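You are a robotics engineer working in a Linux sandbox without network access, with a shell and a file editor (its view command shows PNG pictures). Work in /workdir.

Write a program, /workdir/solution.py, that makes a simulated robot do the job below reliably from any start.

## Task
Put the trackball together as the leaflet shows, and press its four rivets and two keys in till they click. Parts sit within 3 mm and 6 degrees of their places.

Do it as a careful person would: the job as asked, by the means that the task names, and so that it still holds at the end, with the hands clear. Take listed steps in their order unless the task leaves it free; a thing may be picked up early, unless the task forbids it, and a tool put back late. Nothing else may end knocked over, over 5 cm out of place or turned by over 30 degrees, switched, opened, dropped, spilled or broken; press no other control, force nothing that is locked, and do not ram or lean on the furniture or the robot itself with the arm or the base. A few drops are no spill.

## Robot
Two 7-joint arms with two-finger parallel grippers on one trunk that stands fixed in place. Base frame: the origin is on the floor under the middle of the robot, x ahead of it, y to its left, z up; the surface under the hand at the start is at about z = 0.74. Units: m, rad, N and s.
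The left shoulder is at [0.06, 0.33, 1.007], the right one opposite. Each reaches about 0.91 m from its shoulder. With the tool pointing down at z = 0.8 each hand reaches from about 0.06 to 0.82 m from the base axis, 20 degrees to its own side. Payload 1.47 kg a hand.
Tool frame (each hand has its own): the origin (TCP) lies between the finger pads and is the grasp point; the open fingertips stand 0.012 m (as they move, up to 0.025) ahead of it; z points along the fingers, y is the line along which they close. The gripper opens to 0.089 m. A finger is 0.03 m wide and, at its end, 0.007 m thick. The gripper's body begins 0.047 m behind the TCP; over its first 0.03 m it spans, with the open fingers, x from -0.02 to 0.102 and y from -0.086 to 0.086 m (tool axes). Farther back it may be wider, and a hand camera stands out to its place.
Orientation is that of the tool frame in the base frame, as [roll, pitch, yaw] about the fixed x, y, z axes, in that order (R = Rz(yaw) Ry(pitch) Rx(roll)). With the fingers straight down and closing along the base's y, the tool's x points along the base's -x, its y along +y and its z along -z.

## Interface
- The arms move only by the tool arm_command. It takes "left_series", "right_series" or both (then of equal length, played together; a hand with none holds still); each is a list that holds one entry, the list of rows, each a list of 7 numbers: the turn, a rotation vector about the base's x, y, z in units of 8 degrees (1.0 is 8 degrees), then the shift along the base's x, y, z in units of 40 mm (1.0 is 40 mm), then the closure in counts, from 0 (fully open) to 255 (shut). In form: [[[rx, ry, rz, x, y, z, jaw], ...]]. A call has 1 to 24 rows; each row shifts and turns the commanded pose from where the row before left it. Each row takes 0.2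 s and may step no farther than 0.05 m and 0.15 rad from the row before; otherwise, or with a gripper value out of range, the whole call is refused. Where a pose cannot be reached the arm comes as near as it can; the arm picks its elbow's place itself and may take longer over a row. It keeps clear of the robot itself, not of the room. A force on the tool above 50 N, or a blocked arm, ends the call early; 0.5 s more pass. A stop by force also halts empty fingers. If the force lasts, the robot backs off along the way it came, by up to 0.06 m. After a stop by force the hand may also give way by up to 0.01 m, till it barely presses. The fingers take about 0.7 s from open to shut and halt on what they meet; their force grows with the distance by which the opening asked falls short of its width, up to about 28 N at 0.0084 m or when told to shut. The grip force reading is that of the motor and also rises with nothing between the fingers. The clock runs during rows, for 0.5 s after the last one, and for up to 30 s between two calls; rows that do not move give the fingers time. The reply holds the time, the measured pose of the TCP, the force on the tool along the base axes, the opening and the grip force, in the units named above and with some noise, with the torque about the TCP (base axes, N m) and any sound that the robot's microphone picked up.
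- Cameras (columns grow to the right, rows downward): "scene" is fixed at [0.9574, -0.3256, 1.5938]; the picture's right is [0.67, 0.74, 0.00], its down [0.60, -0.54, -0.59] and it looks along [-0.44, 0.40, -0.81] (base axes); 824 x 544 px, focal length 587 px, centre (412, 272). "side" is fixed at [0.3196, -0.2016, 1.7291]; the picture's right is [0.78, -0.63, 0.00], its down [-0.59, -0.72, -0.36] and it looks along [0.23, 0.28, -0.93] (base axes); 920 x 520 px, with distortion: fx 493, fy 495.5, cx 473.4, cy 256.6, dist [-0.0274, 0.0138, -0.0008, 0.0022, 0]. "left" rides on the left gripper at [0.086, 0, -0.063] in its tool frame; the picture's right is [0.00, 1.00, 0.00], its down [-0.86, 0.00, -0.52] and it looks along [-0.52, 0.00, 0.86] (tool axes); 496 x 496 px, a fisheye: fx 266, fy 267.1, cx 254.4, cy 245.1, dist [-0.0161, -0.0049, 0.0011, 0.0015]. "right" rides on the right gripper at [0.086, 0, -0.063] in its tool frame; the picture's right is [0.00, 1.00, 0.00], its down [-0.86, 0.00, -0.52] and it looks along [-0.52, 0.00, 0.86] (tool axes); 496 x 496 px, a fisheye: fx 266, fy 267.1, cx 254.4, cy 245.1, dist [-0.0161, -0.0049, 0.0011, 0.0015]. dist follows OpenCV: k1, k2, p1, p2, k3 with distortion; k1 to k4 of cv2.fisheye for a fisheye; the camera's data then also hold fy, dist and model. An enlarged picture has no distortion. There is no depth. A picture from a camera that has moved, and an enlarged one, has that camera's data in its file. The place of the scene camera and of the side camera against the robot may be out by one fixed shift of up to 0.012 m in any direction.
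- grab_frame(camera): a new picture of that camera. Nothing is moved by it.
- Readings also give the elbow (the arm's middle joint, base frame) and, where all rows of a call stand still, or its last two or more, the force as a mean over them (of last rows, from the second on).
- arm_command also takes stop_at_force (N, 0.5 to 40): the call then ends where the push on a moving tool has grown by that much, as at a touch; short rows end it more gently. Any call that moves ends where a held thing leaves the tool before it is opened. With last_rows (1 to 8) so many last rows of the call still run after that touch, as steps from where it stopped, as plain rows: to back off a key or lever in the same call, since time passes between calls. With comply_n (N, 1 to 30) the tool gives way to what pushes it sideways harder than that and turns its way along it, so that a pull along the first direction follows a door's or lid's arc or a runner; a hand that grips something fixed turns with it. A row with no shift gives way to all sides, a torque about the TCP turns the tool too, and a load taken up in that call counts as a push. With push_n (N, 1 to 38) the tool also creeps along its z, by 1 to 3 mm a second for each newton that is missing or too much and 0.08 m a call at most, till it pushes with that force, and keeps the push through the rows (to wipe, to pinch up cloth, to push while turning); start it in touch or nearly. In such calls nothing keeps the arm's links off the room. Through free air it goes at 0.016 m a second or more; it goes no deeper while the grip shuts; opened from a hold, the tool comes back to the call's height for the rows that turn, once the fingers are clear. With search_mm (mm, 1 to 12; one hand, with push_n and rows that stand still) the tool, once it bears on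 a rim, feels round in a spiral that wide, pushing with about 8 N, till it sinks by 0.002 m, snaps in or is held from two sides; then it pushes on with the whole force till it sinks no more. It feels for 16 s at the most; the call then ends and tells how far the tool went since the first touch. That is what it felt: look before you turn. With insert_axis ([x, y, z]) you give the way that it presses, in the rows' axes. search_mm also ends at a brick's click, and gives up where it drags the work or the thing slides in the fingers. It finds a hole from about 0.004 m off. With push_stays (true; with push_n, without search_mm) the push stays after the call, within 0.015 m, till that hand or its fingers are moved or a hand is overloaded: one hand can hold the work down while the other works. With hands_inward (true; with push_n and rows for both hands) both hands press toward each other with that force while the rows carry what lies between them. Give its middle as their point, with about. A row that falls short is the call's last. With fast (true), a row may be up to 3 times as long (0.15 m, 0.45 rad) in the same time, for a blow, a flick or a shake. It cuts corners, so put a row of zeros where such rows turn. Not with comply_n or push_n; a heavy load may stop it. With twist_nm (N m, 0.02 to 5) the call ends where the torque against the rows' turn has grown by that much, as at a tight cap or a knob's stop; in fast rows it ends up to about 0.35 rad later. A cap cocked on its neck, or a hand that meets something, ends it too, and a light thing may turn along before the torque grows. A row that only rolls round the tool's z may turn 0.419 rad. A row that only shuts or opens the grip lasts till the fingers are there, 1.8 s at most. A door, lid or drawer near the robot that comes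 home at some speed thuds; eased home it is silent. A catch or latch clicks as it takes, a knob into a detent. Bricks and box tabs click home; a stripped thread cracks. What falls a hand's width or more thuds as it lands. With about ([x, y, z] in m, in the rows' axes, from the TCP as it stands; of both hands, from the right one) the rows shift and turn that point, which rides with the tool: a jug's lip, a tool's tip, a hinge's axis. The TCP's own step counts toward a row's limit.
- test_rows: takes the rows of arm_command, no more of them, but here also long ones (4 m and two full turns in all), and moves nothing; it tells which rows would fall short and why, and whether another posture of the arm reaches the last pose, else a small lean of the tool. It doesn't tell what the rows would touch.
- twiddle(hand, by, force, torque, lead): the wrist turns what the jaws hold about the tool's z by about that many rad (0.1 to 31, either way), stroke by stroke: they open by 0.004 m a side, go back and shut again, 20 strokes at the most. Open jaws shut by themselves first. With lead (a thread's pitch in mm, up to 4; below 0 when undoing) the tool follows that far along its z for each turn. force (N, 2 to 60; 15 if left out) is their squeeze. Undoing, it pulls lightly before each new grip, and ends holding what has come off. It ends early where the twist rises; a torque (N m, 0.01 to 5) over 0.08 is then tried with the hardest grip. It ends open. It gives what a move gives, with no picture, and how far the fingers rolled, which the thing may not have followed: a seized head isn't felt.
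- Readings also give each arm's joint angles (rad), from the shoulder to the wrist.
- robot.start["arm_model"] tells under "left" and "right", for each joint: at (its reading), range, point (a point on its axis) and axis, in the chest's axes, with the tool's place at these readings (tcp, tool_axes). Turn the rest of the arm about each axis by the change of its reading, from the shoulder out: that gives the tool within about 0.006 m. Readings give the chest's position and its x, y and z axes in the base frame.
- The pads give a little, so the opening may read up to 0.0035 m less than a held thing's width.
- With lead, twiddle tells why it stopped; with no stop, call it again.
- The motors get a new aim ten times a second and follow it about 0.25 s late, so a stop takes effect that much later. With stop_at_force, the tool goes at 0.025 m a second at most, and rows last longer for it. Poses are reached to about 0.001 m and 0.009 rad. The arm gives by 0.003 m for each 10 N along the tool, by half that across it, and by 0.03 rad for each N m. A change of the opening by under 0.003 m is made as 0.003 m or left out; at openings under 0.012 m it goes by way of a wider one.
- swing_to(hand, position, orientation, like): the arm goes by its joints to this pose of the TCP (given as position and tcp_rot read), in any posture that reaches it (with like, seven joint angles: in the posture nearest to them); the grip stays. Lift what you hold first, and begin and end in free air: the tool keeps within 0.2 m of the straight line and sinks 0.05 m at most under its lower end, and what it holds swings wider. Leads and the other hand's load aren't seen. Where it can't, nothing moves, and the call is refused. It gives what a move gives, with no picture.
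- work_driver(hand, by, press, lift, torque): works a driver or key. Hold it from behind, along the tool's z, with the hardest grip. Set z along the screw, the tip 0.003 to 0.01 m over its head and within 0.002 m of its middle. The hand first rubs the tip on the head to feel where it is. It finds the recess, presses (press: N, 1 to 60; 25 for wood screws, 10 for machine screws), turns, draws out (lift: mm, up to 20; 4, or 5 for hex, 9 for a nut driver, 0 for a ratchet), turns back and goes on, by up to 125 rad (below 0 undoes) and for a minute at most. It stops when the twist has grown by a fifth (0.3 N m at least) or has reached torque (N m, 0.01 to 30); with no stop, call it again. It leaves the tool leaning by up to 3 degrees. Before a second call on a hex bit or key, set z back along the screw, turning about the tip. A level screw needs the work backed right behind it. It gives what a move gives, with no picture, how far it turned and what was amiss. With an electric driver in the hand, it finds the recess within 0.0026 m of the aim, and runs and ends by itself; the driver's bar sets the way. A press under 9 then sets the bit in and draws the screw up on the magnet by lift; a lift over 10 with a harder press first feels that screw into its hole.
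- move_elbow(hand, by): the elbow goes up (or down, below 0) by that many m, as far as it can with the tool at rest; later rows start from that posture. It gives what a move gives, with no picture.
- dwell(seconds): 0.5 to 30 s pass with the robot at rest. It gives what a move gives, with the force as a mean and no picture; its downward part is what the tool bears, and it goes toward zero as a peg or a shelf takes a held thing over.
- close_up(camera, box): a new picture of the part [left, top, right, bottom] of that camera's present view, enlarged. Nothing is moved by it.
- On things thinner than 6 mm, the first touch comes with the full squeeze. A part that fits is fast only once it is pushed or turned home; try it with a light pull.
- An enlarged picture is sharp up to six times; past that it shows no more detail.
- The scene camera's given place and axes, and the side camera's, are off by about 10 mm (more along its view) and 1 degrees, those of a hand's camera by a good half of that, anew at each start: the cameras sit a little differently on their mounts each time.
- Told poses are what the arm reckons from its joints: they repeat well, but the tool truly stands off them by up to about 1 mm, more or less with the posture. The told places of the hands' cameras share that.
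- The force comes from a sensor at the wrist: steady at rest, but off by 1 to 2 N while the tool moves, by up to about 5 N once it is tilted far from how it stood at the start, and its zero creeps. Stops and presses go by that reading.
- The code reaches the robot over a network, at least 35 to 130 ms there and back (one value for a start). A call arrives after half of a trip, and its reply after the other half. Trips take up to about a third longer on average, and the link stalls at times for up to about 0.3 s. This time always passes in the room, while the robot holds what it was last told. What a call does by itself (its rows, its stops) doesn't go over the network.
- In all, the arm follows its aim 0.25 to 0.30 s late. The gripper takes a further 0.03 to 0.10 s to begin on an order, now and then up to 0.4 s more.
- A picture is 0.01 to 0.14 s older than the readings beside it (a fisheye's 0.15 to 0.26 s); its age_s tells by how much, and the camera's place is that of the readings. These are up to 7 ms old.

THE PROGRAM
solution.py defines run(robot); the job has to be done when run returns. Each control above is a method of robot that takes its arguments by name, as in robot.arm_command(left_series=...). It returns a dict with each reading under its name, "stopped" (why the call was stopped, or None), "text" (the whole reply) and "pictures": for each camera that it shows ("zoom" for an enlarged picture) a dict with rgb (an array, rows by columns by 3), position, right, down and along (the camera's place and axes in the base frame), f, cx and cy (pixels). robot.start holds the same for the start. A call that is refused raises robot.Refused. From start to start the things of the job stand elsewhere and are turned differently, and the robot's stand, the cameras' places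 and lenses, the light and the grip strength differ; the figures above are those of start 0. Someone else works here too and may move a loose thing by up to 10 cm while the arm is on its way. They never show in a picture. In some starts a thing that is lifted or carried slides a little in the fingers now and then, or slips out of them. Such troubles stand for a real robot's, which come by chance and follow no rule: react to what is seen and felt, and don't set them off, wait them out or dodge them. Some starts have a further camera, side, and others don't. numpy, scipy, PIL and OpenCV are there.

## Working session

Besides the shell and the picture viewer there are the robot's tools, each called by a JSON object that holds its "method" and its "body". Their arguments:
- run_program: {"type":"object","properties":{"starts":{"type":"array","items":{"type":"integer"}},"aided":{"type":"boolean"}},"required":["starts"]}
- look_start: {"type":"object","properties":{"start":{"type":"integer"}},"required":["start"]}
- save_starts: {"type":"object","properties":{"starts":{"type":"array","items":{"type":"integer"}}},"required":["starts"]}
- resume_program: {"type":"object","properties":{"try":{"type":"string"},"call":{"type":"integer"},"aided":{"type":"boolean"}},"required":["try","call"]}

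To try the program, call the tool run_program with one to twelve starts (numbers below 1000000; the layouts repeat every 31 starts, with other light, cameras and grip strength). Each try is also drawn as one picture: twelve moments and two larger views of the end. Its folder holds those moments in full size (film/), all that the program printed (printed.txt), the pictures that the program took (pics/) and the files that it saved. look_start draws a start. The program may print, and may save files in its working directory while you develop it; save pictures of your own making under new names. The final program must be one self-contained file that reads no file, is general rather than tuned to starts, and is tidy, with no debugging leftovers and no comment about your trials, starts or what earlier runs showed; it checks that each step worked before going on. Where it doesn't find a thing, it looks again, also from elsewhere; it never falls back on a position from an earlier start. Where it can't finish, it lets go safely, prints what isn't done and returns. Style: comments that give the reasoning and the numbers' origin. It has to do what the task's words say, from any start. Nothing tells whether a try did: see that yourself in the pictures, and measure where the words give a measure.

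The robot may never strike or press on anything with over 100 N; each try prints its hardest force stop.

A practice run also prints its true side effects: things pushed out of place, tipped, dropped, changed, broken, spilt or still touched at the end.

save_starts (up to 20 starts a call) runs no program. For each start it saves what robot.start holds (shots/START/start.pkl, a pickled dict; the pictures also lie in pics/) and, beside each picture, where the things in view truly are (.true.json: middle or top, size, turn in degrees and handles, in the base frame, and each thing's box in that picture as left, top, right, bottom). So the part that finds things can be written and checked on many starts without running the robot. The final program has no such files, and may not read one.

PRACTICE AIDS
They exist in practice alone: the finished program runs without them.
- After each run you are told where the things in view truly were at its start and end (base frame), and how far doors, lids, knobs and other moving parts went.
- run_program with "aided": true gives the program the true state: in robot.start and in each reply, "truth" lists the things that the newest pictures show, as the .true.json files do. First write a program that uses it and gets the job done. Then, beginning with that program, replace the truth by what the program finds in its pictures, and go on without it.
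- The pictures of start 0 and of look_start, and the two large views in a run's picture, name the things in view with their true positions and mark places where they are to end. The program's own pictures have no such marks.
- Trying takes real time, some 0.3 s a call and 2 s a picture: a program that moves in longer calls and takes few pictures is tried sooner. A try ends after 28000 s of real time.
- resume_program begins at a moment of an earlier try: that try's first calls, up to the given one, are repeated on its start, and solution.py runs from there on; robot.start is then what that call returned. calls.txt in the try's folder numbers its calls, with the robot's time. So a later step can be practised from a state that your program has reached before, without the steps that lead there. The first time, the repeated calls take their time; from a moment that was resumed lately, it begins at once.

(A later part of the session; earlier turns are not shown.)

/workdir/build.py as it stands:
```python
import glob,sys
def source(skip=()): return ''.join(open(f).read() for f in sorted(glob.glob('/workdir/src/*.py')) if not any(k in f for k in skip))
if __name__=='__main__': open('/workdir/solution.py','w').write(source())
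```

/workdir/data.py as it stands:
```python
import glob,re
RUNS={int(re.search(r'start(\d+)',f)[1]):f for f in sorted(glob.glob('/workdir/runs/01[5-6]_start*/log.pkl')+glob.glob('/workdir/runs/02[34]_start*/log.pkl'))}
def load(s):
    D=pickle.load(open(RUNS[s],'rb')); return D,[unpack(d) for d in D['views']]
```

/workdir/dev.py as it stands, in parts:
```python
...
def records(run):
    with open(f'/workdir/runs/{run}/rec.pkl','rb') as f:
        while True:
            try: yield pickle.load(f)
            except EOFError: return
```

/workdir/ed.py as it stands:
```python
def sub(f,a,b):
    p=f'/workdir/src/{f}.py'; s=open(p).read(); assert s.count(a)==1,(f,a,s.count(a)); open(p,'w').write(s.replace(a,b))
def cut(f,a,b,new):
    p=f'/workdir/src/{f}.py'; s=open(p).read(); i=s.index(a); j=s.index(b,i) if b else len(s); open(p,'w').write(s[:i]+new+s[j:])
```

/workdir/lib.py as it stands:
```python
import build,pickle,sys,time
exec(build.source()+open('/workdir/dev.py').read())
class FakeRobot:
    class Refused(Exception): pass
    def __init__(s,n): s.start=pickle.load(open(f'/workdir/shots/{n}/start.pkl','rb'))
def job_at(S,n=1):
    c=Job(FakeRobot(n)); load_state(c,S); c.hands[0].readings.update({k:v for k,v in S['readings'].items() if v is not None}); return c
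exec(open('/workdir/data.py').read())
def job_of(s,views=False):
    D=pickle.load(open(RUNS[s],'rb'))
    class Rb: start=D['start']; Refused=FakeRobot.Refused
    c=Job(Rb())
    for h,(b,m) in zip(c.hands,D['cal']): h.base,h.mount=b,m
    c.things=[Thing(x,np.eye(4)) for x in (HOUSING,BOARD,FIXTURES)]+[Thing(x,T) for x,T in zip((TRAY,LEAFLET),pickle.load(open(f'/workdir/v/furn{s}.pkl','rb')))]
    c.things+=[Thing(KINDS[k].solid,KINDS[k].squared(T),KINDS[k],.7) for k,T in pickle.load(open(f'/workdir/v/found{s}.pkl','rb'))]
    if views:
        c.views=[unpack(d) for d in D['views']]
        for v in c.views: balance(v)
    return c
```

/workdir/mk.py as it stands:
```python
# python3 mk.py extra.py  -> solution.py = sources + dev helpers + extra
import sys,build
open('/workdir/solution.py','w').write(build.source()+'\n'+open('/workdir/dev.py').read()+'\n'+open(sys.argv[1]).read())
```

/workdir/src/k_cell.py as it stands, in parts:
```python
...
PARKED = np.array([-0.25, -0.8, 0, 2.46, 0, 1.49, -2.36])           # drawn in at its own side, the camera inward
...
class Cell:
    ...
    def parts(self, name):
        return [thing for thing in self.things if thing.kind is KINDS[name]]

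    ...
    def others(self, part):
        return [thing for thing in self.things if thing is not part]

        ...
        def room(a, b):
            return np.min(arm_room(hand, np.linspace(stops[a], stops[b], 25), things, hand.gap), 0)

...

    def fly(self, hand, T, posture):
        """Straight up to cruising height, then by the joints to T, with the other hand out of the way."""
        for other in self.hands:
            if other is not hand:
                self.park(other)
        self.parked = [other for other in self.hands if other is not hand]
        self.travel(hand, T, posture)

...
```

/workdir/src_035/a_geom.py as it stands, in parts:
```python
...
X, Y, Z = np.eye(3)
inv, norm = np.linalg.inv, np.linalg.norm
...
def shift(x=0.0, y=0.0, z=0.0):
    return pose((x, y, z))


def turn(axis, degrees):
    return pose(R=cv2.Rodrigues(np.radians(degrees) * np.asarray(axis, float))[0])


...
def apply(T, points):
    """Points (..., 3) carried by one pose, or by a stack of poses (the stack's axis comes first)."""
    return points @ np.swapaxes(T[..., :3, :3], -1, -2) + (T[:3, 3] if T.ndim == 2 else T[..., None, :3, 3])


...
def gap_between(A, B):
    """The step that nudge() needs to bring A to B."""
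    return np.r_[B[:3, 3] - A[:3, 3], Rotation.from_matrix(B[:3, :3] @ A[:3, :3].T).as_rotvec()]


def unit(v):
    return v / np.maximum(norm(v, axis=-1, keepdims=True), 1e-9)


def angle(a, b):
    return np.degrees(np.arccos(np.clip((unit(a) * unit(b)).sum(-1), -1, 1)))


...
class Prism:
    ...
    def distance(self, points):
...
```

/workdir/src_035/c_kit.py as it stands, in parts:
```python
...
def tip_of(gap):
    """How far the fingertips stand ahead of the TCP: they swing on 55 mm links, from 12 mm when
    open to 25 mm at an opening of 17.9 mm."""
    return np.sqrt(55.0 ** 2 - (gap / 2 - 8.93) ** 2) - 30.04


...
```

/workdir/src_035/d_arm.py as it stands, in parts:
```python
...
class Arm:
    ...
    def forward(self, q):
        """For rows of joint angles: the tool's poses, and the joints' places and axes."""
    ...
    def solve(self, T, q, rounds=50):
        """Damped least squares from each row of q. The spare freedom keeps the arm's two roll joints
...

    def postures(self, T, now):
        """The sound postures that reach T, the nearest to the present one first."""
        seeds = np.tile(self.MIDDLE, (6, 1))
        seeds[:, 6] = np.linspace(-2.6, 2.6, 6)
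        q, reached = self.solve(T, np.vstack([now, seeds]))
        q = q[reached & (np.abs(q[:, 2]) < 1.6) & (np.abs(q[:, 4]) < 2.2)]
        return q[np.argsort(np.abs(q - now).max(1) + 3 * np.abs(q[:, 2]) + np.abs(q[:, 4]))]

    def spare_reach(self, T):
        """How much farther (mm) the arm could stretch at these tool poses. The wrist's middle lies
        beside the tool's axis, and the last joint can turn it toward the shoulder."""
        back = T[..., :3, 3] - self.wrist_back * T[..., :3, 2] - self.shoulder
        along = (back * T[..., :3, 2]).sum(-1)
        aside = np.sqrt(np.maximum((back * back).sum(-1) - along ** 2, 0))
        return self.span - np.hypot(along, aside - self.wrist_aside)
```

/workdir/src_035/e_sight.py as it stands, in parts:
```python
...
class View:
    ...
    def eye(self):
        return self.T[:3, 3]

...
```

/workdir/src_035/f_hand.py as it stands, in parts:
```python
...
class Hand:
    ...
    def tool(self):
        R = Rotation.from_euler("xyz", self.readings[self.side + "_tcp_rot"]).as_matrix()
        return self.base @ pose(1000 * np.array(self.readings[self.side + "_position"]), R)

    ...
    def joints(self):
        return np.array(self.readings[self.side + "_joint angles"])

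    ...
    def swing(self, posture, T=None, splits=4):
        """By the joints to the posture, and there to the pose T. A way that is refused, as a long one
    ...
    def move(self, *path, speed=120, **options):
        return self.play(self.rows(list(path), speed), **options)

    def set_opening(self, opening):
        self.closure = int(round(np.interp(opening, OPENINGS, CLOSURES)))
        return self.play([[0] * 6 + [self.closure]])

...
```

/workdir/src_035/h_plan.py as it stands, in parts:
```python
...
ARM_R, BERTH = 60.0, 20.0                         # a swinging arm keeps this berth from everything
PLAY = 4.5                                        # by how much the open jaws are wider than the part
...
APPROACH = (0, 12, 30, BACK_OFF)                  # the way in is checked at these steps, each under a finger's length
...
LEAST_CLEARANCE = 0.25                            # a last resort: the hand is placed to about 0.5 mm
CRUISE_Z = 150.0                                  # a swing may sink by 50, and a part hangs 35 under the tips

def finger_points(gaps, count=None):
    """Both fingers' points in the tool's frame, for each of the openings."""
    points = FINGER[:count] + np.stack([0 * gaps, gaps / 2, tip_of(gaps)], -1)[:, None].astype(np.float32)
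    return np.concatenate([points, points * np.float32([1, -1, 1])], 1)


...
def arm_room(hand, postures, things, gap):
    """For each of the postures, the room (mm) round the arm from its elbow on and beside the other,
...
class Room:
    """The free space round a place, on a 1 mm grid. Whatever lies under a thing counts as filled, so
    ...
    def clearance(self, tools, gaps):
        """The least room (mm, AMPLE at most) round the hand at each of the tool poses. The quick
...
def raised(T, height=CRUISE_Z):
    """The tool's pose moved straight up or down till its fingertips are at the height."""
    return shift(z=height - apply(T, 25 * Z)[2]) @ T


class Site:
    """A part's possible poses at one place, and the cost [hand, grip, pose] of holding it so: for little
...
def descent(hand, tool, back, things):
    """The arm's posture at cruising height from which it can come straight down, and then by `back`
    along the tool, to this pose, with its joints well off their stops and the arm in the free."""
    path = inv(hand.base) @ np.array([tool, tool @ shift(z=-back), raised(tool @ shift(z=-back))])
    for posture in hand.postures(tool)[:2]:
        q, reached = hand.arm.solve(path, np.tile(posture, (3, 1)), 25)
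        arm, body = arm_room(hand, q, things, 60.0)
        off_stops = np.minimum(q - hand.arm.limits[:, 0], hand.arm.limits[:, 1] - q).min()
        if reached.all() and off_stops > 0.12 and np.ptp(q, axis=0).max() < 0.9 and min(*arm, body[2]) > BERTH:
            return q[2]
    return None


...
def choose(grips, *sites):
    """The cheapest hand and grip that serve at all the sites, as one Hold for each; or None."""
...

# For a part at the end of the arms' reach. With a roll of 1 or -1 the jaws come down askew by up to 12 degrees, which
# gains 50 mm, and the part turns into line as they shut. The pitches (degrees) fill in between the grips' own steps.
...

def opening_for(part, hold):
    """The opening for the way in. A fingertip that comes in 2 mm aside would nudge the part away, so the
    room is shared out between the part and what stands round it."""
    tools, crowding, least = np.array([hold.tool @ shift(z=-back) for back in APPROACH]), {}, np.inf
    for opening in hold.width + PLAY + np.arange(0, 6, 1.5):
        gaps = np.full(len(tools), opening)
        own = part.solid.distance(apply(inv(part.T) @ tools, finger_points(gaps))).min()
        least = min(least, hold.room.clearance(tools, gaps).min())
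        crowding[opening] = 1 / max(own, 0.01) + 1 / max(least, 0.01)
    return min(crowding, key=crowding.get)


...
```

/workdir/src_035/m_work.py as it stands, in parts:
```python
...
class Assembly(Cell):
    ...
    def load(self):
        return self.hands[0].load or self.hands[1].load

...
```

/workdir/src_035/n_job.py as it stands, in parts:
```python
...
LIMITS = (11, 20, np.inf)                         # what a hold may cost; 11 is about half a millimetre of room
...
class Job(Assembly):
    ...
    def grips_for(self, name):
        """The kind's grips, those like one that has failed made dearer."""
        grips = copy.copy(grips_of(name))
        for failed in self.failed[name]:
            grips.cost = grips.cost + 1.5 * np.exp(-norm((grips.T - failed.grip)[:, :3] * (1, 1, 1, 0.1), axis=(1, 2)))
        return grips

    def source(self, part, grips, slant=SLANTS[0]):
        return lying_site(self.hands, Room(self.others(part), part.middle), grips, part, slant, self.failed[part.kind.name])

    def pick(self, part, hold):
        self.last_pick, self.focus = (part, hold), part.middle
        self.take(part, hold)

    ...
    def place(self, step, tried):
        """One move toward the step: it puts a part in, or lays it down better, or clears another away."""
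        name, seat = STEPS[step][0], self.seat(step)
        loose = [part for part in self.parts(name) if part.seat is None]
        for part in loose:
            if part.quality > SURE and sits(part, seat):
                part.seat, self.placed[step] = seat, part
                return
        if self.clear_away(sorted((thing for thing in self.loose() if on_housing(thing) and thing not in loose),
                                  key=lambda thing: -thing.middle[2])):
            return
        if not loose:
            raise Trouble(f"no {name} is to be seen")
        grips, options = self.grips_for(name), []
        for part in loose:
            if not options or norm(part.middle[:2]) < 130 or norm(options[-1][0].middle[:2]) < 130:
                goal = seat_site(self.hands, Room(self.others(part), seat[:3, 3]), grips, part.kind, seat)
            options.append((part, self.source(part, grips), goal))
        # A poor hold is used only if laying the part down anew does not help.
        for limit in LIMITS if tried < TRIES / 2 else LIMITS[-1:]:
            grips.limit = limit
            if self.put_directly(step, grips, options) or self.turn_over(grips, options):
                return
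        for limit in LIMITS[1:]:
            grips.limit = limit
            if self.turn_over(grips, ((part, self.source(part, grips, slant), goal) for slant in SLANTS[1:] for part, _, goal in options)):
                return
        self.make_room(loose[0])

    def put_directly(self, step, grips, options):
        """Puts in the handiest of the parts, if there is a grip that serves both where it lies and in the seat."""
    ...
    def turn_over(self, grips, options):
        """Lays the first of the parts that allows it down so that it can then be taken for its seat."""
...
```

```bash
cd /workdir && cat > t59.py <<'E'
from lib import *
R=list(records('035_start91'))
r=[r for r in R if r['tag']=='take' and r['part'][0]=='idler'][0]
T=r['part'][1]; g=inv(r['tool'])@T
print('part in tool',apply(g,np.array([(x,0,0) for x in (-17,-12,12,17)])),'tip',tip_of(16.), 'tool z',r['tool'][:3,2],'y',r['tool'][:3,1])
r=[r for r in R if r['tag']=='step' and r['step']==2][0]
c=job_at(r['state']); p=c.parts('idler')[0]; G=c.grips_for('idler'); room=Room(c.others(p),p.middle)
# free search: END pinch and cross pinch with any small misalignment
rng=np.random.default_rng(0)
for name,w in (('end',34.2),('cross',16.)):
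  for hi,h in enumerate(c.hands):
    n=400000; head=rng.uniform(-70,70,n); lean=rng.uniform(20,75,n)
    z=np.c_[np.sin(np.radians(lean))*np.cos(np.radians(head)),np.sin(np.radians(lean))*np.sin(np.radians(head)),-np.cos(np.radians(lean))]
    ax=p.T[:3,0]
    if name=='end': y=unit(ax-(z@ax)[:,None]*z); mis=angle(y,ax)
    else:
        y=unit(np.cross(z,ax)); a=np.radians(rng.uniform(-60,60,n)); y=y*np.cos(a)[:,None]+np.cross(z,y)*np.sin(a)[:,None]; mis=abs(90-angle(y,ax))
    y=y*rng.choice([-1,1],n)[:,None]; x=np.cross(y,z); Rm=np.stack([x,y,z],-1)
    depth=rng.uniform(-3,14,n); aside=rng.uniform(-16,16,n)
    cen=p.middle+(0 if name=='end' else 14.5*ax)
    P=cen-z*(tip_of(w)-depth)[:,None]-x*aside[:,None]
    Tt=np.tile(np.eye(4),(n,1,1)); Tt[:,:3,:3]=Rm; Tt[:,:3,3]=P
    sp=h.spare_reach(Tt); inside=np.minimum(depth,15-abs(aside))
    for m in (1,6,12,20):
      k=(sp>0)&(mis<m)&(x[:,2]>-0.2); Tk=Tt[k].astype(np.float32); W=np.full(k.sum(),w)
      if not k.any(): continue
      cl=np.min([room.clearance(Tk,W)]+[room.clearance(Tk@shift(z=-b),W+PLAY) for b in APPROACH],0)
      out=[]
      for s in (1,4,8,15):
        j=(cl>1.0)&(sp[k]>s)
        if j.any(): b=np.nonzero(j)[0][inside[k][j].argmax()]; out.append(f'sp>{s}: in {inside[k][b]:.1f} lean {lean[k][b]:.0f} head {head[k][b]:.0f}')
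      print(name,h.side,'mis<',m,out)
E
python3 t59.py
```

```text
part in tool [[  6.     6.02  50.26]
 [  3.5    5.12  46.03]
 [ -8.5    0.8   25.7 ]
 [-11.    -0.1   21.46]] tip 24.952136710624366 tool z [ 0.57 -0.29 -0.77] y [-0.62 -0.77 -0.17]
end right mis< 1 []
end right mis< 6 []
end right mis< 12 ['sp>1: in 3.9 lean 43 head 50', 'sp>4: in 3.9 lean 43 head 50', 'sp>8: in 2.0 lean 46 head 49']
end right mis< 20 ['sp>1: in 3.9 lean 43 head 50', 'sp>4: in 3.9 lean 43 head 50', 'sp>8: in 3.4 lean 42 head 41', 'sp>15: in 2.5 lean 46 head 43']
cross left mis< 1 ['sp>1: in 2.6 lean 51 head -56', 'sp>4: in 2.6 lean 51 head -56', 'sp>8: in 2.0 lean 51 head -55', 'sp>15: in 0.1 lean 60 head -53']
cross left mis< 6 ['sp>1: in 3.2 lean 48 head -57', 'sp>4: in 3.0 lean 42 head -43', 'sp>8: in 3.0 lean 42 head -43', 'sp>15: in 0.6 lean 58 head -50']
cross left mis< 12 ['sp>1: in 4.0 lean 38 head -40', 'sp>4: in 3.1 lean 43 head -45', 'sp>8: in 3.0 lean 42 head -43', 'sp>15: in 2.3 lean 42 head -33']
cross left mis< 20 ['sp>1: in 4.7 lean 36 head -31', 'sp>4: in 4.0 lean 38 head -28', 'sp>8: in 3.6 lean 46 head -37', 'sp>15: in 3.6 lean 46 head -37']
cross right mis< 1 ['sp>1: in -1.0 lean 34 head -6', 'sp>4: in -2.1 lean 30 head 32', 'sp>8: in -2.4 lean 32 head 33']
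cross right mis< 6 ['sp>1: in -1.0 lean 34 head -6', 'sp>4: in -1.4 lean 31 head 21', 'sp>8: in -1.7 lean 31 head 27', 'sp>15: in -2.9 lean 33 head 22']
cross right mis< 12 ['sp>1: in -0.5 lean 38 head -8', 'sp>4: in -0.5 lean 38 head -8', 'sp>8: in -0.5 lean 38 head -8', 'sp>15: in -2.4 lean 33 head 20']
cross right mis< 20 ['sp>1: in 1.6 lean 45 head -16', 'sp>4: in 1.6 lean 45 head -16', 'sp>8: in 1.4 lean 44 head -13', 'sp>15: in -0.7 lean 41 head -7']
```

```bash
cd /workdir && cat > /tmp/e.py <<'E'
from ed import *
cut('h_plan','# For a part at the end of the arms','def opening_for','''# For a part at the end of the arms' reach, the tool may be off a grip by a roll and a pitch (degrees). Each degree of
# roll gains some 4 mm, and is well within the pads' friction; the pitches fill in between the grips' own steps.
SLANTS = list(itertools.product((0, 7, -7, 14, -14), (0, 5, -5)))


def lying_site(hands, room, grips, part, slant, failed):
    """The holds on a loose part, with the tool off each grip by the slant. It rolls about the one
    fingertip so that the other goes deeper. Holds within some 20 mm and 20 degrees of the `failed` ones cost more."""
    askew, (roll, pitch) = copy.copy(grips), slant
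    tips = np.array([shift(0, -np.sign(roll) * width / 2, tip_of(width) - 3) for width in grips.width])
    askew.T = grips.T @ tips @ turn(X, roll) @ turn(Y, pitch) @ inv(tips)
    touching = part.solid.distance(apply(askew.T, finger_points(grips.width + PLAY))).min(1) < 0.6 * any(slant)
    site = Site(hands, room, askew, part.T @ part.kind.twins, True, np.where(touching, np.inf, 0.2 * abs(roll))[:, None])
    for hold in failed:
        site.cost += 8 * np.exp(-(((site.tools - hold.tool) * (2, 2, 2, 0.05)) ** 2).sum((2, 3)))
    return site


''')
E
PYTHONPATH=. python3 /tmp/e.py; cat > t54.py <<'E'
from lib import *
for run in ('035_start91','034_start60'):
  last=None
  for r in records(run):
    if r['tag']=='step' and r['step']==2:
        c=job_at(r['state']); p=c.parts('idler')[0]; g=c.grips_for('idler'); out=[]; t0=time.process_time()
        if last is not None and norm(last-p.middle)<2: continue
        last=p.middle
        for slant in SLANTS:
            s=c.source(p,g,slant); n=np.isfinite(s.cost).sum(); hs=choose(g,s)
            if hs: h=hs[0]; out.append((slant,h.hand.side[0],h.width,round(h.cost,1),round(h.hand.spare_reach(h.tool)),round(angle(h.tool[:3,2],-Z))))
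        print(p.middle,p.T[:3,0],[o and ' '.join(map(str,o)) for o in out][:8],time.process_time()-t0)
E
python3 t54.py
```

```text
[130.76  36.11   3.32] [-0.64  0.67  0.37] ['(7, 0) l 16.0 13.9 9 39', '(7, 5) l 16.0 12.2 9 43', '(14, 5) l 16.0 12.4 13 42', '(-14, 0) r 34.2 10.2 9 44'] 3.981381689
[167.83  42.49  -1.44] [ 0.08 -1.   -0.01] [] 3.8154121489999993
[130.71  36.23   3.61] [-0.65  0.67  0.35] ['(7, 0) l 16.0 38.6 10 40', '(7, 5) l 16.0 12.7 10 43', '(14, 5) l 16.0 12.2 15 42', '(-14, 0) r 34.2 10.0 9 44'] 4.053365589
[136.27  29.82  -1.87] [ 0.06 -1.    0.02] ['(0, -5) r 34.2 6.3 9 40', '(7, -5) r 34.2 6.6 13 40', '(14, -5) r 34.2 8.6 17 41'] 4.155216459
[-145.    -60.      7.93] [-0. -1.  0.] ['(0, 0) r 34.2 1.6 174 0', '(0, 5) r 34.2 1.7 201 10', '(0, -5) r 34.2 1.7 201 10', '(7, 0) r 34.2 3.8 185 7', '(7, 5) r 34.2 3.8 188 12', '(7, -5) r 34.2 3.8 212 12', '(-7, 0) r 34.2 3.8 185 7', '(-7, 5) r 34.2 3.8 212 12'] 6.269466128000001
```

```bash
cd /workdir && cat > /tmp/e.py <<'E'
from ed import *
sub('n_job','''            if self.put_directly(step, grips, options) or self.turn_over(grips, options):
                return
        for limit in LIMITS[1:]:
            grips.limit = limit
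            if self.turn_over(grips, ((part, self.source(part, grips, slant), goal) for slant in SLANTS[1:] for part, _, goal in options)):
                return
''','''            if self.put_directly(step, grips, options) or self.turn_over(grips, options):
                return
            if limit > LIMITS[0] and self.turn_over(grips, ((part, self.slanted(part, grips), goal) for part, _, goal in options)):
                return
''')
sub('n_job','''    def pick(self, part, hold):''','''    def slanted(self, part, grips):
        """The part's site at the slant that allows the best hold."""
        return min((self.source(part, grips, slant) for slant in SLANTS[1:]),
                   key=lambda site: min((hold.cost for hold in choose(grips, site) or ()), default=np.inf))

    def pick(self, part, hold):''')
sub('k_cell','''    def fly(self, hand, T, posture):''','''    def low_way(self, hand, T, posture):
        """Poses that carry a part in a straight line to over T, turning as the joints would on their way to
        the posture, and no higher than leaves room; None if the arm cannot follow such a line."""
        tips = apply(np.array([hand.tool, T]), 25 * Z[None])[:, 0]
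        count = int(max(norm(np.diff(tips[:, :2], axis=0)) / 20, np.abs(posture - hand.joints).sum() / 0.15)) + 2
        q = np.linspace(hand.joints, posture, count)
        path = hand.base @ hand.arm.forward(q)[0]
        path[-1] = T
        path[:, :3, 3] = np.linspace(*tips, count) * (1, 1, 0) - 25 * path[:, :3, 2]
        heights, apart = np.full(count, LOW_Z), np.abs(np.arange(count)[:, None] - np.arange(count))
        heights[0] = max(LOW_Z, tips[0, 2])
        while heights.max() < CRUISE_Z:
            heights = (heights - 12 * np.maximum(apart - 1, 0)).max(1)
            way = path + heights[:, None, None] * (shift(z=1) - np.eye(4))
            q, reached = hand.arm.solve(inv(hand.base) @ way, q, 30)
            arm, body = arm_room(hand, q, self.others(hand.load), hand.gap)
            cramped = ~reached | (arm < BERTH) | (body < BERTH / 2) | (hand.spare_reach(way) < 5)
            if not cramped.any():
                return (way, q) if np.abs(np.diff(q, axis=0)).max() < 0.4 and hand.arm.off_stops(q) > 0.1 else None
            heights[cramped] += 8
        return None

    def fly(self, hand, T, posture):''')
sub('h_plan','''CRUISE_Z = 150.0 ''','''LOW_Z = 20.0                                      # the least height at which the fingertips carry a part
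CRUISE_Z = 150.0 ''')
sub('h_plan','''        off_stops = np.minimum(q - hand.arm.limits[:, 0], hand.arm.limits[:, 1] - q).min()
        if reached.all() and off_stops > 0.12''','''        if reached.all() and hand.arm.off_stops(q) > 0.12''')
sub('d_arm','''    def postures(self, T, now):''','''    def off_stops(self, q):
        """The least angle (rad) between any of the joints and its stop."""
        return np.minimum(q - self.limits[:, 0], self.limits[:, 1] - q).min()

    def postures(self, T, now):''')
E
PYTHONPATH=. python3 /tmp/e.py; cat > t60.py <<'E'
# carries of a traced run: is there a low way?
from lib import *
out=[]
for run in sys.argv[1:]:
    R=list(records(run))
    for a,b in zip(R,R[1:]):
        if a['tag']=='take' and any(l[0] is not None for l in a['state']['loads']) and b['tag'] in('grip','step'):
            c=job_at(a['state']); h=[h for h in c.hands if h.load][0]; c2=job_at(b['state']); h2=c2.hands[c.hands.index(h)]
            def setq(h,T):
                q=h.arm.solve(inv(h.base)@T,h.joints[None],30)[0][0]; T=h.arm.forward(q[None])[0][0]
                h.readings.update({h.side+'_joint angles':q.tolist(),h.side+'_position':(T[:3,3]/1000).tolist(),h.side+'_tcp_rot':Rotation.from_matrix(T[:3,:3]).as_euler('xyz').tolist()})
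            setq(h,shift(z=20)@a['tool']); setq(h2,raised(h2.tool)); t0=time.process_time()
            w=c.low_way(h,h2.tool,h2.joints)
            tip=w and apply(w[0],25*Z[None])[:,0]
            print(run[9:],h.load.kind.name,h.side[0],b['tag'],'lean',round(angle(h.tool[:3,2],-Z)),round(angle(h2.tool[:3,2],-Z)),'dq7 %.1f'%(h2.joints-h.joints)[6],w and (len(tip),tip[::max(len(tip)//8,1),2].round().astype(int).tolist()),'%.1fs'%(time.process_time()-t0))
            if w: out.append((h.side,h.base,*w))
pickle.dump(out,open('v/ways.pkl','wb'))
E
python3 t60.py 035_start89 035_start72 035_start92
```

```text
89 encoder l grip lean 8 30 dq7 -4.7 (47, [58, 58, 58, 60, 84, 92, 100, 92, 68, 68]) 1.2s
89 encoder l grip lean 22 30 dq7 -1.2 (19, [44, 44, 44, 60, 68, 76, 76, 68, 68, 68]) 0.4s
89 idler r grip lean 21 15 dq7 1.7 (22, [63, 63, 63, 68, 76, 84, 92, 92, 92, 84, 76]) 0.5s
89 sensor l grip lean 30 30 dq7 2.4 (32, [44, 52, 60, 68, 76, 76, 68, 76]) 0.3s
89 sensor l step lean 59 30 dq7 -0.5 (44, [50, 50, 60, 76, 92, 92, 76, 60, 36]) 0.3s
89 sensor l grip lean 0 0 dq7 1.7 (24, [44, 52, 60, 76, 76, 84, 84, 84]) 0.2s
89 switch l grip lean 0 0 dq7 -2.5 (34, [37, 44, 52, 52, 60, 60, 52, 52, 60]) 0.2s
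89 switch l grip lean 0 0 dq7 -2.6 (28, [44, 60, 68, 76, 76, 84, 84, 84, 84, 76]) 0.3s
89 ball l grip lean 0 15 dq7 -2.6 (36, [54, 54, 54, 60, 68, 92, 100, 100, 92]) 1.2s
89 cover r step lean 20 20 dq7 -3.9 (36, [89, 89, 93, 93, 76, 100, 100, 92, 76]) 0.4s
89 cover r grip lean 20 20 dq7 -4.2 (40, [104, 112, 128, 120, 116, 124, 108, 100]) 0.5s
89 rivet r grip lean 60 30 dq7 3.0 (44, [39, 39, 39, 60, 76, 84, 84, 92, 92]) 0.9s
89 rivet r grip lean 13 60 dq7 -0.4 None 0.6s
89 rivet r step lean 0 17 dq7 -2.3 (27, [31, 31, 28, 36, 44, 44, 44, 44, 28]) 0.2s
89 rivet r grip lean 11 60 dq7 -4.8 None 1.2s
89 rivet l grip lean 12 60 dq7 -3.6 None 1.2s
89 key r grip lean 1 0 dq7 0.1 (18, [52, 60, 76, 84, 92, 100, 108, 108, 108]) 0.3s
89 key r grip lean 16 15 dq7 -1.2 (25, [54, 54, 54, 68, 92, 100, 108, 108, 100]) 0.4s
72 encoder r grip lean 8 15 dq7 -2.1 (27, [56, 72, 76, 76, 84, 84, 76, 68, 68]) 0.6s
72 encoder l grip lean 8 30 dq7 1.6 (29, [52, 68, 68, 68, 60, 52, 76, 84, 84, 76]) 0.6s
72 idler r grip lean 30 15 dq7 -0.1 (20, [44, 44, 44, 44, 52, 68, 76, 84, 84, 76]) 0.4s
72 sensor l grip lean 30 30 dq7 -2.2 (29, [43, 44, 44, 60, 68, 76, 76, 68, 68, 84]) 0.2s
72 sensor r grip lean 45 45 dq7 -0.4 (17, [58, 58, 58, 60, 60, 68, 68, 68, 76]) 0.2s
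72 switch l grip lean 59 30 dq7 1.9 (44, [28, 36, 36, 36, 36, 36, 52, 60, 60]) 0.2s
72 switch l step lean 30 30 dq7 -0.5 (23, [44, 52, 52, 52, 52, 52, 52, 60, 68, 68, 52, 44]) 0.2s
72 switch r grip lean 0 0 dq7 -0.7 (12, [60, 68, 68, 76, 76, 76, 84, 84, 84, 84, 76, 76]) 0.2s
72 ball r grip lean 0 0 dq7 1.0 (21, [86, 86, 94, 94, 94, 98, 92, 92, 84, 84, 84]) 0.7s
72 cover r grip lean 20 20 dq7 0.5 (13, [96, 96, 104, 104, 104, 104, 104, 104, 104, 96, 100, 100, 100]) 0.2s
72 rivet r grip lean 52 20 dq7 2.9 (50, [36, 36, 52, 52, 52, 52, 52, 84, 92]) 0.7s
72 rivet r grip lean 32 40 dq7 0.7 (29, [44, 44, 44, 52, 68, 84, 100, 100, 92, 92]) 0.5s
72 rivet r step lean 9 7 dq7 1.3 (19, [66, 66, 66, 66, 60, 52, 36, 28, 28, 28]) 0.2s
72 rivet r grip lean 63 10 dq7 2.1 (49, [40, 68, 92, 100, 100, 92, 92, 92, 84]) 0.9s
72 rivet r step lean 23 3 dq7 -3.1 (32, [28, 36, 36, 28, 28, 28, 28, 28]) 0.1s
72 rivet r grip lean 53 20 dq7 -2.7 (43, [39, 44, 68, 84, 92, 92, 100, 92, 92]) 0.8s
72 rivet l step lean 30 60 dq7 2.3 (52, [28, 28, 44, 44, 28, 36, 36, 36, 36]) 0.3s
72 rivet r step lean 0 17 dq7 -2.6 (27, [31, 28, 28, 28, 28, 28, 28, 28, 28]) 0.1s
72 rivet l grip lean 63 10 dq7 -3.0 (54, [40, 68, 84, 100, 100, 100, 92, 92, 92]) 1.0s
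72 key r grip lean 1 0 dq7 -1.6 (23, [60, 60, 60, 60, 76, 84, 92, 100, 100, 108, 108, 100]) 0.3s
72 key r grip lean 0 0 dq7 4.8 (46, [44, 52, 76, 92, 100, 100, 100, 108, 108, 100]) 0.5s
72 key r grip lean 0 0 dq7 -1.5 (23, [60, 76, 84, 92, 92, 100, 100, 100, 108, 108, 108, 100]) 0.4s
92 encoder l grip lean 7 15 dq7 0.5 (16, [52, 52, 60, 76, 84, 92, 92, 92]) 0.4s
92 encoder l grip lean 7 0 dq7 -0.4 (24, [46, 46, 46, 52, 52, 68, 84, 84]) 0.5s
92 idler l step lean 15 15 dq7 5.3 (52, [68, 76, 68, 52, 76, 84, 84, 68, 36]) 0.9s
92 idler r grip lean 0 0 dq7 2.9 (29, [44, 52, 68, 76, 76, 76, 68, 68, 68, 68]) 0.5s
92 sensor r grip lean 30 30 dq7 2.4 (43, [70, 70, 70, 76, 76, 84, 84, 76, 84]) 0.3s
92 sensor l grip lean 15 15 dq7 0.1 (11, [53, 53, 61, 69, 77, 77, 77, 77, 77, 68, 68]) 0.1s
92 switch l step lean 31 31 dq7 0.2 (16, [64, 56, 48, 40, 36, 36, 36, 36]) 0.1s
92 switch l step lean 59 30 dq7 4.5 (53, [44, 44, 36, 36, 36, 36, 36, 36, 36]) 0.2s
92 switch l grip lean 0 0 dq7 4.3 (42, [29, 29, 52, 68, 68, 68, 52, 52, 68]) 0.3s
92 switch l step lean 30 31 dq7 -4.7 (55, [44, 76, 84, 84, 76, 76, 76, 68, 44, 36]) 0.4s
92 switch l step lean 60 30 dq7 0.4 (31, [44, 44, 36, 36, 36, 36, 36, 36, 36, 36, 36]) 0.1s
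92 switch l grip lean 0 0 dq7 0.2 (9, [44, 52, 60, 68, 68, 76, 76, 76, 76]) 0.1s
92 ball l grip lean 15 15 dq7 1.8 (23, [60, 68, 68, 68, 84, 92, 100, 108, 108, 108, 100, 92]) 0.7s
92 cover r grip lean 20 20 dq7 -1.1 (20, [84, 100, 100, 100, 108, 116, 116, 108, 100, 100]) 0.3s
92 rivet r grip lean 62 10 dq7 5.5 (62, [36, 44, 44, 44, 44, 44, 44, 68, 84]) 0.8s
92 rivet r grip lean 60 30 dq7 0.8 (32, [91, 91, 91, 92, 100, 100, 92, 92]) 0.6s
92 rivet r grip lean 50 40 dq7 -1.6 (25, [46, 46, 46, 46, 44, 52, 76, 84, 92]) 0.4s
92 rivet r step lean 1 18 dq7 -1.6 (28, [68, 76, 84, 84, 92, 100, 100, 92, 84, 68]) 0.6s
92 rivet l grip lean 63 10 dq7 1.9 (44, [40, 68, 84, 92, 92, 92, 92, 92, 92]) 0.8s
92 key r grip lean 1 0 dq7 0.3 (15, [52, 60, 68, 68, 76, 84, 92, 92, 100, 100, 100, 108, 108, 108, 100]) 0.3s
92 key r grip lean 1 0 dq7 -2.0 (25, [70, 78, 86, 92, 100, 100, 100, 100, 92]) 0.4s
```

```bash
cd /workdir && cat > t61.py <<'E'
from lib import *
W=pickle.load(open('v/ways.pkl','rb')); c=job_of(27); out=[]
for side,base,way,q in W:
    h=c.hands[side=='right']; P=shift(z=60)@inv(base)@way
    q2,ok=h.arm.solve(P,q,30)
    if ok.all() and np.min(arm_room(h,q2,c.things,20.))>15 and np.abs(q2[-1]-q2[0]).max()>1.2: out.append((side,P,q2))
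print(len(out)); pickle.dump(out[::1][:30],open('v/ways2.pkl','wb'))
E
python3 t61.py; cat > r8.py <<'E'
def run(robot):
    c=Job(robot); W=sorted(pickle.load(open('/workdir/v/ways2.pkl','rb')),key=lambda w:w[0]); LOG=open('log.txt','w')
    right=c.hands[1]; seed = np.r_[right.joints[:6], 0][None]
    right.swing(np.r_[right.arm.solve(right.arm.forward(seed)[0], seed)[0][0, :6], right.joints[6]])
    for h in c.hands: h.swing(PARKED); h.set_opening(20)
    last=None
    for n,(side,P,q) in enumerate(W):
        h=c.hands[side=='right']
        if last is not None and last is not h: last.move(shift(z=60)@last.tool); last.swing(PARKED)
        elif last: h.move(shift(z=60)@h.tool)
        last=h
        try:
            top=shift(z=60)@P[0]; h.swing(h.arm.solve(top,q[:1],30)[0][0],top); h.move(P[0])
        except Trouble as e: print(n,e,file=LOG); continue
        rows=h.rows(list(P[1:]),130)
        if n<3: print(robot.test_rows(**{side+'_series':[rows[:24]]}),file=LOG)
        t0=h.readings['time_s']; print(n,side,len(P),len(rows),'start',h.joints,'plan',q[0],file=LOG)
        for k in range(1,len(P),12):
            r=h.move(*P[k:k+12],speed=130); j=min(k+11,len(P)-1)
            print('   ',h.joints,'dq',h.joints-q[j],'err',gap_between(h.tool,P[j])[:3].round(1),r['stopped'] or '',file=LOG,flush=True)
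        print('    t',round(h.readings['time_s']-t0,1),file=LOG)
E
python3 mk.py r8.py
```

```text
41
```

{"method": "run_program", "body": {"starts": [120]}}

```text
start 120: the program ran to its end; ended at 475 s after 206 calls; force stops 0; side effects: none; picture: runs/037_start120/film.png
truly, at the start (base frame, m): encoder roller middle [0.674, 0.375, 0.755], turned -78.0 degrees; encoder roller middle [0.541, 0.277, 0.756], turned -160.0 degrees; idler roller middle [0.539, 0.22, 0.753], turned -112.0 degrees; optical sensor middle [0.699, 0.19, 0.766], turned 179.0 degrees; optical sensor middle [0.761, 0.183, 0.757], turned 1.0 degrees; click switch middle [0.598, 0.127, 0.76], turned -118.0 degrees; click switch middle [0.565, 0.166, 0.76], turned -119.0 degrees; yellow ball middle [0.575, 0.353, 0.779], turned 93.0 degrees; trackball cover middle [0.74, -0.142, 0.766], turned 96.0 degrees; push rivet middle [0.598, -0.047, 0.757], turned 80.0 degrees; push rivet middle [0.71, -0.263, 0.757], turned 52.0 degrees; push rivet middle [0.654, -0.305, 0.745], turned 167.0 degrees; push rivet middle [0.621, -0.098, 0.757], turned 177.0 degrees; click key middle [0.585, -0.13, 0.76], turned -90.0 degrees; click key middle [0.61, -0.294, 0.75], turned -176.0 degrees
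truly, at the end (base frame, m): encoder roller middle [0.674, 0.375, 0.755], turned -78.0 degrees; encoder roller middle [0.541, 0.277, 0.756], turned -160.0 degrees; idler roller middle [0.539, 0.22, 0.753], turned -112.0 degrees; optical sensor middle [0.699, 0.19, 0.766], turned 179.0 degrees; optical sensor middle [0.761, 0.183, 0.757], turned 1.0 degrees; click switch middle [0.598, 0.127, 0.76], turned -118.0 degrees; click switch middle [0.565, 0.166, 0.76], turned -119.0 degrees; yellow ball middle [0.575, 0.353, 0.779], turned 93.0 degrees; trackball cover middle [0.74, -0.142, 0.766], turned 96.0 degrees; push rivet middle [0.598, -0.047, 0.757], turned 80.0 degrees; push rivet middle [0.71, -0.263, 0.757], turned 52.0 degrees; push rivet middle [0.654, -0.305, 0.745], turned 167.0 degrees; push rivet middle [0.621, -0.098, 0.757], turned 177.0 degrees; click key middle [0.585, -0.13, 0.76], turned -90.0 degrees; click key middle [0.61, -0.294, 0.75], turned -176.0 degrees; trackball housing middle [0.72, 0.04, 0.777], turned -90.0 degrees
```

```bash
cd /workdir; head -c 1500 runs/037_start120/log.txt; echo; grep -v "^{" runs/037_start120/log.txt | sed 's/  */ /g' | awk '/^[0-9]/{printf "\n%s %s n%s r%s:",$1,$2,$3,$4} /dq/{sub(/.*dq/,""); printf " %s",$0} /^ t/{printf " %s",$0}' | cut -c1-420
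```

```text
{'stopped': None, 'text': 'every row is in reach', 'every row is in reach': '', 'pictures': {}}
0 left 47 46 start [ 0.06  0.06  0.1   2.22 -0.11  0.74  2.15] plan [ 0.16  0.06 -0.01  2.22 -0.1   0.74  2.14]
    [ 0.14  0.23  0.12  2.06 -0.2   0.66  1.  ] dq [-0.15  0.    0.16 -0.01 -0.04  0.01  0.03] err [-0.4  0.4 -0.6] 
    [ 0.09  0.35  0.29  1.81 -0.38  0.72 -0.13] dq [-0.31  0.01  0.34 -0.   -0.18  0.03  0.11] err [0.4 0.4 0.3] 
    [ 0.06  0.59  0.43  1.55 -0.64  0.74 -1.25] dq [-0.42  0.05  0.54 -0.03 -0.41  0.1   0.23] err [0.4 0.1 0.2] 
    [ 0.1   0.83  0.52  1.29 -0.87  0.76 -2.2 ] dq [-0.44  0.07  0.66 -0.04 -0.64  0.16  0.31] err [ 0.6 -0.6  0.9] 
    t 11.7
{'stopped': None, 'text': 'every row is in reach', 'every row is in reach': '', 'pictures': {}}
1 left 19 18 start [-0.3   0.6   0.11  1.5   0.36  1.07 -0.17] plan [-0.31  0.6   0.12  1.5   0.36  1.06 -0.18]
    [-0.18  0.7   0.4   1.35  0.24  1.04 -0.97] dq [-0.17  0.03  0.25  0.01 -0.18 -0.04  0.09] err [ 0.1 -0.4  1. ] 
    [-0.05  0.91  0.51  1.08  0.12  1.09 -1.37] dq [-0.18  0.05  0.33  0.01 -0.29 -0.04  0.13] err [-0.1 -1.1  0.5] 
    t 5.8
{'stopped': None, 'text': 'every row is in reach', 'every row is in reach': '', 'pictures': {}}
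2 left 32 31 start [-0.06  0.71  0.16  1.37  0.46  1.09 -1.74] plan [-0.07  0.71  0.17  1.37  0.46  1.09 -1.75]
    [ 0.28  0.74 -0.05  1.21  0.28  1.03 -0.84] dq [ 0.08 -0.   -0.13 -0.    0.11  0.01 -0.05] err [-0.5 -0.7 -0.7] 
    [ 0.58  0.83 -0.29  1.16  0.15  0.84 -

0 left n47 r46:  [-0.15 0. 0.16 -0.01 -0.04 0.01 0.03] err [-0.4 0.4 -0.6]   [-0.31 0.01 0.34 -0. -0.18 0.03 0.11] err [0.4 0.4 0.3]   [-0.42 0.05 0.54 -0.03 -0.41 0.1 0.23] err [0.4 0.1 0.2]   [-0.44 0.07 0.66 -0.04 -0.64 0.16 0.31] err [ 0.6 -0.6 0.9]   t 11.7
1 left n19 r18:  [-0.17 0.03 0.25 0.01 -0.18 -0.04 0.09] err [ 0.1 -0.4 1. ]   [-0.18 0.05 0.33 0.01 -0.29 -0.04 0.13] err [-0.1 -1.1 0.5]   t 5.8
2 left n32 r31:  [ 0.08 -0. -0.13 -0. 0.11 0.01 -0.05] err [-0.5 -0.7 -0.7]   [ 0.16 0.02 -0.25 -0. 0.23 0. -0.11] err [ 0.1 0.2 -0. ]   [ 0.19 0.04 -0.32 0.01 0.35 -0.01 -0.18] err [ 0.5 0.7 -0.2]   t 8.4
3 left n44 r43:  [-0.03 -0. 0.05 0.01 -0.03 -0.01 0.02] err [ 0.5 -0.7 -0.2]   [-0.13 0. 0.16 0.01 -0.08 -0.01 0.06] err [ 0.1 -0.2 0.2]   [-0.27 0.01 0.27 -0.02 -0.13 0.03 0.09] err [-0.2 0.6 0.8]   [-0.57 -0.01 0.54 -0.03 -0.39 0.05 0.3 ] err [ 0.7 -0.2 -0.5]   t 11.2
4 left n24 r23:  [ 0.11 0.01 -0.16 -0.01 0.11 0.01 -0.05] err [-0.2 0.4 1.1]   [ 0.15 0.01 -0.3 0. 0.23 0.01 -0.09] err [ 0. 0.1 -0.3]   t 5.8
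5 left n34 r33:  [-0.1 0. 0.12 -0. -0.06 0. 0.03] err [-0.6 -0.4 0. ]   [-0.19 0.01 0.27 0. -0.18 0.01 0.1 ] err [ 0. -0.5 -1.2]   [-0.19 0.03 0.37 -0.01 -0.29 0.03 0.12] err [-0.4 -0.4 -0.5]   t 8.4
6 left n28 r27:  [-0.14 0.01 0.19 -0.01 -0.11 0.01 0.06] err [0.2 0.8 0. ]   [-0.24 0.02 0.37 0.01 -0.24 0.01 0.13] err [ 0.7 -1. -0.2]   [-0.25 0.04 0.41 -0. -0.29 0.02 0.14] err [-0.3 0.6 0.4]   t 7.3
7 left n36 r35:  [-0.18 0.01 0.21 -0. -0.09 0.01 0.06] err [-0.8 0.9 0. ]   [-0.3 0.03 0.39 -0.01 -0.24 0.03 0.14] err [ 0.3 -0.4 -0. ]   [-0.28 0.05 0.52 -0.01 -0.44 0.06 0.18] err [ 0.3 0.3 -1. ]   t 9.1
8 left n29 r28:  [-0. -0. 0. 0.01 -0.01 -0.01 0.01] err [ 0.3 -0.1 0.4]   [ 0.05 -0. -0.07 -0.01 0.05 0.02 -0.03] err [-0.3 0.5 0.1]   [ 0.06 -0. -0.1 -0.01 0.08 0.02 -0.04] err [-0.7 -0.6 -1.3]   t 7.4
9 left n29 r28:  [-0.15 0. 0.24 0.01 -0.16 0.02 0.08] err [0.5 0.2 0.3]   [-0.24 0.03 0.43 -0.03 -0.37 0.09 0.15] err [-0.1 0.6 -0.1]   [-0.25 0.02 0.47 -0.02 -0.45 0.09 0.17] err [-0.8 -0.8 -0.1]   t 7.5
10 left n44 r43:  [-0.7 -0.02 0.79 -0.13 0.5 -0.17 -0.57] err [-0.1 -0.1 -0.5]   [-0.03 0.32 0.28 -0.55 2.27 -0.53 -2.39] err [ 0.7 0.7 -0.2]   [-0.19 0.73 0.89 -1.04 1.87 -1.66 -2.49] err [-0.1 -0.3 0.5]   [-0.13 0.7 1.31 -0.97 1.62 -2.1 -2.82] err [ 23.9 -21.2 0. ]   t 10.3
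11 left n54 r53:  [ 0.3 0. -0.37 -0.06 -0.32 -0.04 0.34] err [-0.3 0.3 -1. ]   [-0.83 0.03 0.82 -0.07 -0.74 0.12 0.56] err [0.5 0.5 0.4]   [-0.61 0.07 0.72 -0.04 -0.52 0.14 0.32] err [ 0.5 -0.6 0.1]   [-0.45 0.12 0.74 -0.04 -0.61 0.13 0.27] err [-0.2 0.3 0.7]   [-0.31 0.1 0.74 -0.02 -0.64 0.09 0.22] err [ 0.1 0.2 -0.7]   t 13.7
12 left n52 r51:  [ 0.19 0.01 -0.22 0. 0.15 -0.01 -0.1 ] err [-0.7 0.5 0.2]   [ 0.4 0.03 -0.43 -0. 0.2 0.01 -0.13] err [0.6 0.9 0.6]   [ 0.63 0.03 -0.65 -0. 0.16 0.01 -0.12] err [-0.3 0. 0.3]   [ 0.69 0.02 -0.69 -0.01 0.11 0.01 -0.07] err [-0. 0.3 0.3]   [ 0.7 0.01 -0.69 0. 0.06 0. -0.04] err [ 0.5 -1.1 -0.5]   t 13.2
13 right n22 r21:  [ 0.17 0.01 -0.26 -0.01 0.21 0.03 -0.1 ] err [0.1 0.3 1. ]   [ 0.21 0.03 -0.4 -0.02 0.36 0.04 -0.15] err [-0.6 -0.5 0.6]   t 5.5
14 right n36 r70:  [-0.12 0.01 0.2 0.01 -0.15 -0.01 0.07] err [-0.6 -0.7 0.1]   [-0.23 0.03 0.42 -0.01 -0.34 0.03 0.15] err [ 0.2 -0.1 0. ]   [-0.33 0.06 0.58 -0.03 -0.51 0.11 0.22] err [-0.5 0.3 -0.9]   t 16.0
15 right n40 r78:  [-0.13 0.01 0.21 -0. -0.16 -0.01 0.07] err [-0.1 -0.5 0.9]   [-0.31 0.05 0.5 -0.01 -0.36 0.03 0.18] err [ 0.3 -0.6 -0.5]   [-0.45 0.09 0.7 -0.03 -0.55 0.13 0.26] err [0.4 0.6 0.4]   [-0.48 0.11 0.75 -0.05 -0.59 0.16 0.27] err [-0.3 -1.1 -0.6]   t 18.9
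16 right n44 r43:  [-0.54 0.05 0.64 -0.08 0.22 -0.19 -0.41] err [-0.5 -0.2 -0.1]   [-0.31 0.07 0.53 -0.1 1.07 -0.04 -1.06] err [ 1.2 -0.4 -0.2]   [ 0.49 -0.02 -0.49 -0.05 0.5 0.09 -0.37] err [-0.7 0.4 0.1]   [ 0.37 0.01 -0.41 -0.02 0.29 0.06 -0.18] err [ 0.1 -0.3 -0.6]   t 11.1
17 right n27 r26:  [-0.19 0.02 0.25 0.01 -0.16 -0.01 0.09] err [1.2 0.3 0.8]   [-0.42 0.08 0.51 0. -0.34 -0.02 0.21] err [-0.5 0. -0.1]   [-0.46 0.09 0.55 0.01 -0.38 -0.04 0.25] err [-0.6 0.5 -0.1]   t 7.2
18 right n27 r26:  [-0.1 -0. 0.11 0. -0.05 0. 0.03] err [ 0.3 0.6 -0.3]   [-0.14 0. 0.19 -0.01 -0.15 0.02 0.08] err [ 1.2 -1. -0.9]   [-0.15 0.01 0.21 -0.01 -0.17 0.02 0.09] err [-1.3 0.7 -0.1]   t 7.1
19 right n50 r51:  [-0.28 0.1 -0.1 -0.11 -0.5 -0.38 -0.45] err [ 17.6 67.1 -36.7] stopped in row 2 (right hand): the arm was blocked; the commanded pose is now the measured one  [ 0.06 0.12 0.06 -0.1 0.86 0.09 -0.7 ] err [-2.1 1.2 -1.1]   [ 1.25 0.49 -1.2 -0.08 1.44 0.24 -1.05] err [0.7 0.2 0.1]   [ 1.26 0.54 -1.45 -0.08 0.97 0.36 -0.62] err [-0.6 -0. 0.5]   [ 1.25 0.53 -1.45 -0.08 0.94 0.36 -0.59] err [ 0.9 -0.9 -0.
20 right n19 r18:  [ 0.06 0. -0.06 -0. 0.02 0. -0.01] err [-0.1 -0.2 0.7]   [ 0.08 -0. -0.09 0. 0.04 -0. -0.03] err [ 0.3 0. -0.5]   t 4.8
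21 right n49 r48:  [ 0. -0. -0.01 -0. -0.02 -0. 0.01] err [ 0.1 0.4 -0.8]   [-0.61 0.02 0.61 -0.02 -0.29 0.03 0.21] err [ 0.7 -0.6 0.4]   [-0.36 0.03 0.41 -0.01 -0.26 0.04 0.17] err [ 0.2 -0.1 -0.8]   [-0.15 0.02 0.27 -0. -0.22 -0. 0.09] err [ 0. -0.3 0.4]   t 12.0
22 right n32 r31:  [-0.18 0.02 0.25 0.01 -0.16 -0.02 0.09] err [0.4 0.2 1. ]   [-0.38 0.07 0.5 -0.01 -0.35 0.03 0.21] err [-0.5 -0.2 -0.6]   [-0.5 0.1 0.65 -0.02 -0.46 0.07 0.27] err [-0.3 -0.2 -0.3]   t 8.3
23 right n43 r42:  [ 0.09 0.01 -0.01 -0.04 0.53 0.01 -0.47] err [-0.1 -1.6 -1.4]   [ 0.03 -0. -0.03 0. 0.05 -0. -0.04] err [-0.1 1.5 1.7]   [-0.12 0.01 0.15 -0. -0.14 0.01 0.09] err [-0.2 -0.3 -0.5]   [-0.16 0.01 0.24 -0.01 -0.2 0.03 0.1 ] err [ 0. 0.2 -0.3]   t 11.2
24 right n27 r26:  [-0.15 0.01 0.18 -0. -0.12 -0. 0.07] err [ 0.1 0. -0.2]   [-0.35 0.05 0.41 0.01 -0.24 -0.03 0.15] err [ 0.1 -0.3 0. ]   [-0.38 0.06 0.45 0. -0.27 -0.03 0.18] err [-0.6 -0.4 0.1]   t 7.0
25 right n23 r22:  [-0.14 0. 0.16 0. -0.06 -0. 0.04] err [-0.1 0.2 0.3]   [-0.23 0.02 0.3 -0.01 -0.15 0.02 0.09] err [ 0.3 -0.2 0.3]   t 5.6
26 right n46 r45:  [ 0.07 0. -0.07 0. 0.01 -0. -0. ] err [-0.2 0.4 -0. ]   [ 0.15 -0. -0.17 0.01 0.06 -0. -0.04] err [ 0.5 0.1 -0.4]   [ 0.27 0.02 -0.35 0.01 0.18 -0. -0.11] err [-0.4 0.9 0.1]   [ 0.32 0.05 -0.47 -0.01 0.29 0.03 -0.15] err [ 0.7 -0.7 0.9]   t 11.5
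27 right n23 r22:  [-0.11 0. 0.13 -0. -0.05 0. 0.03] err [-0.5 -0.6 0.5]   [-0.18 0.01 0.26 0. -0.15 0.01 0.09] err [0.7 0.6 0.4]   t 5.6
28 right n29 r28:  [ 0.15 0.01 -0.18 0. 0.08 -0.01 -0.06] err [-0.7 -0.6 0.4]   [ 0.33 0.04 -0.44 -0.01 0.26 0.03 -0.15] err [ 0.1 -0.3 -0.1]   [ 0.36 0.06 -0.5 -0.01 0.33 0.03 -0.19] err [-0.2 0.1 -0.3]   t 7.6
29 right n43 r42:  [-0.11 0.01 0.2 0.01 -0.16 -0.01 0.06] err [ 0.1 0.8 -0.5]   [-0.06 0. 0.08 -0. -0.07 0. 0.04] err [-0.4 -0.5 -0.4]   [ 0.01 -0. -0.02 0. 0.02 -0.01 -0.02] err [0.6 0.1 0.5]   [ 0.07 0.01 -0.08 -0. 0.06 -0. -0.04] err [-0.5 -0.2 0.4]   t 11.3
```

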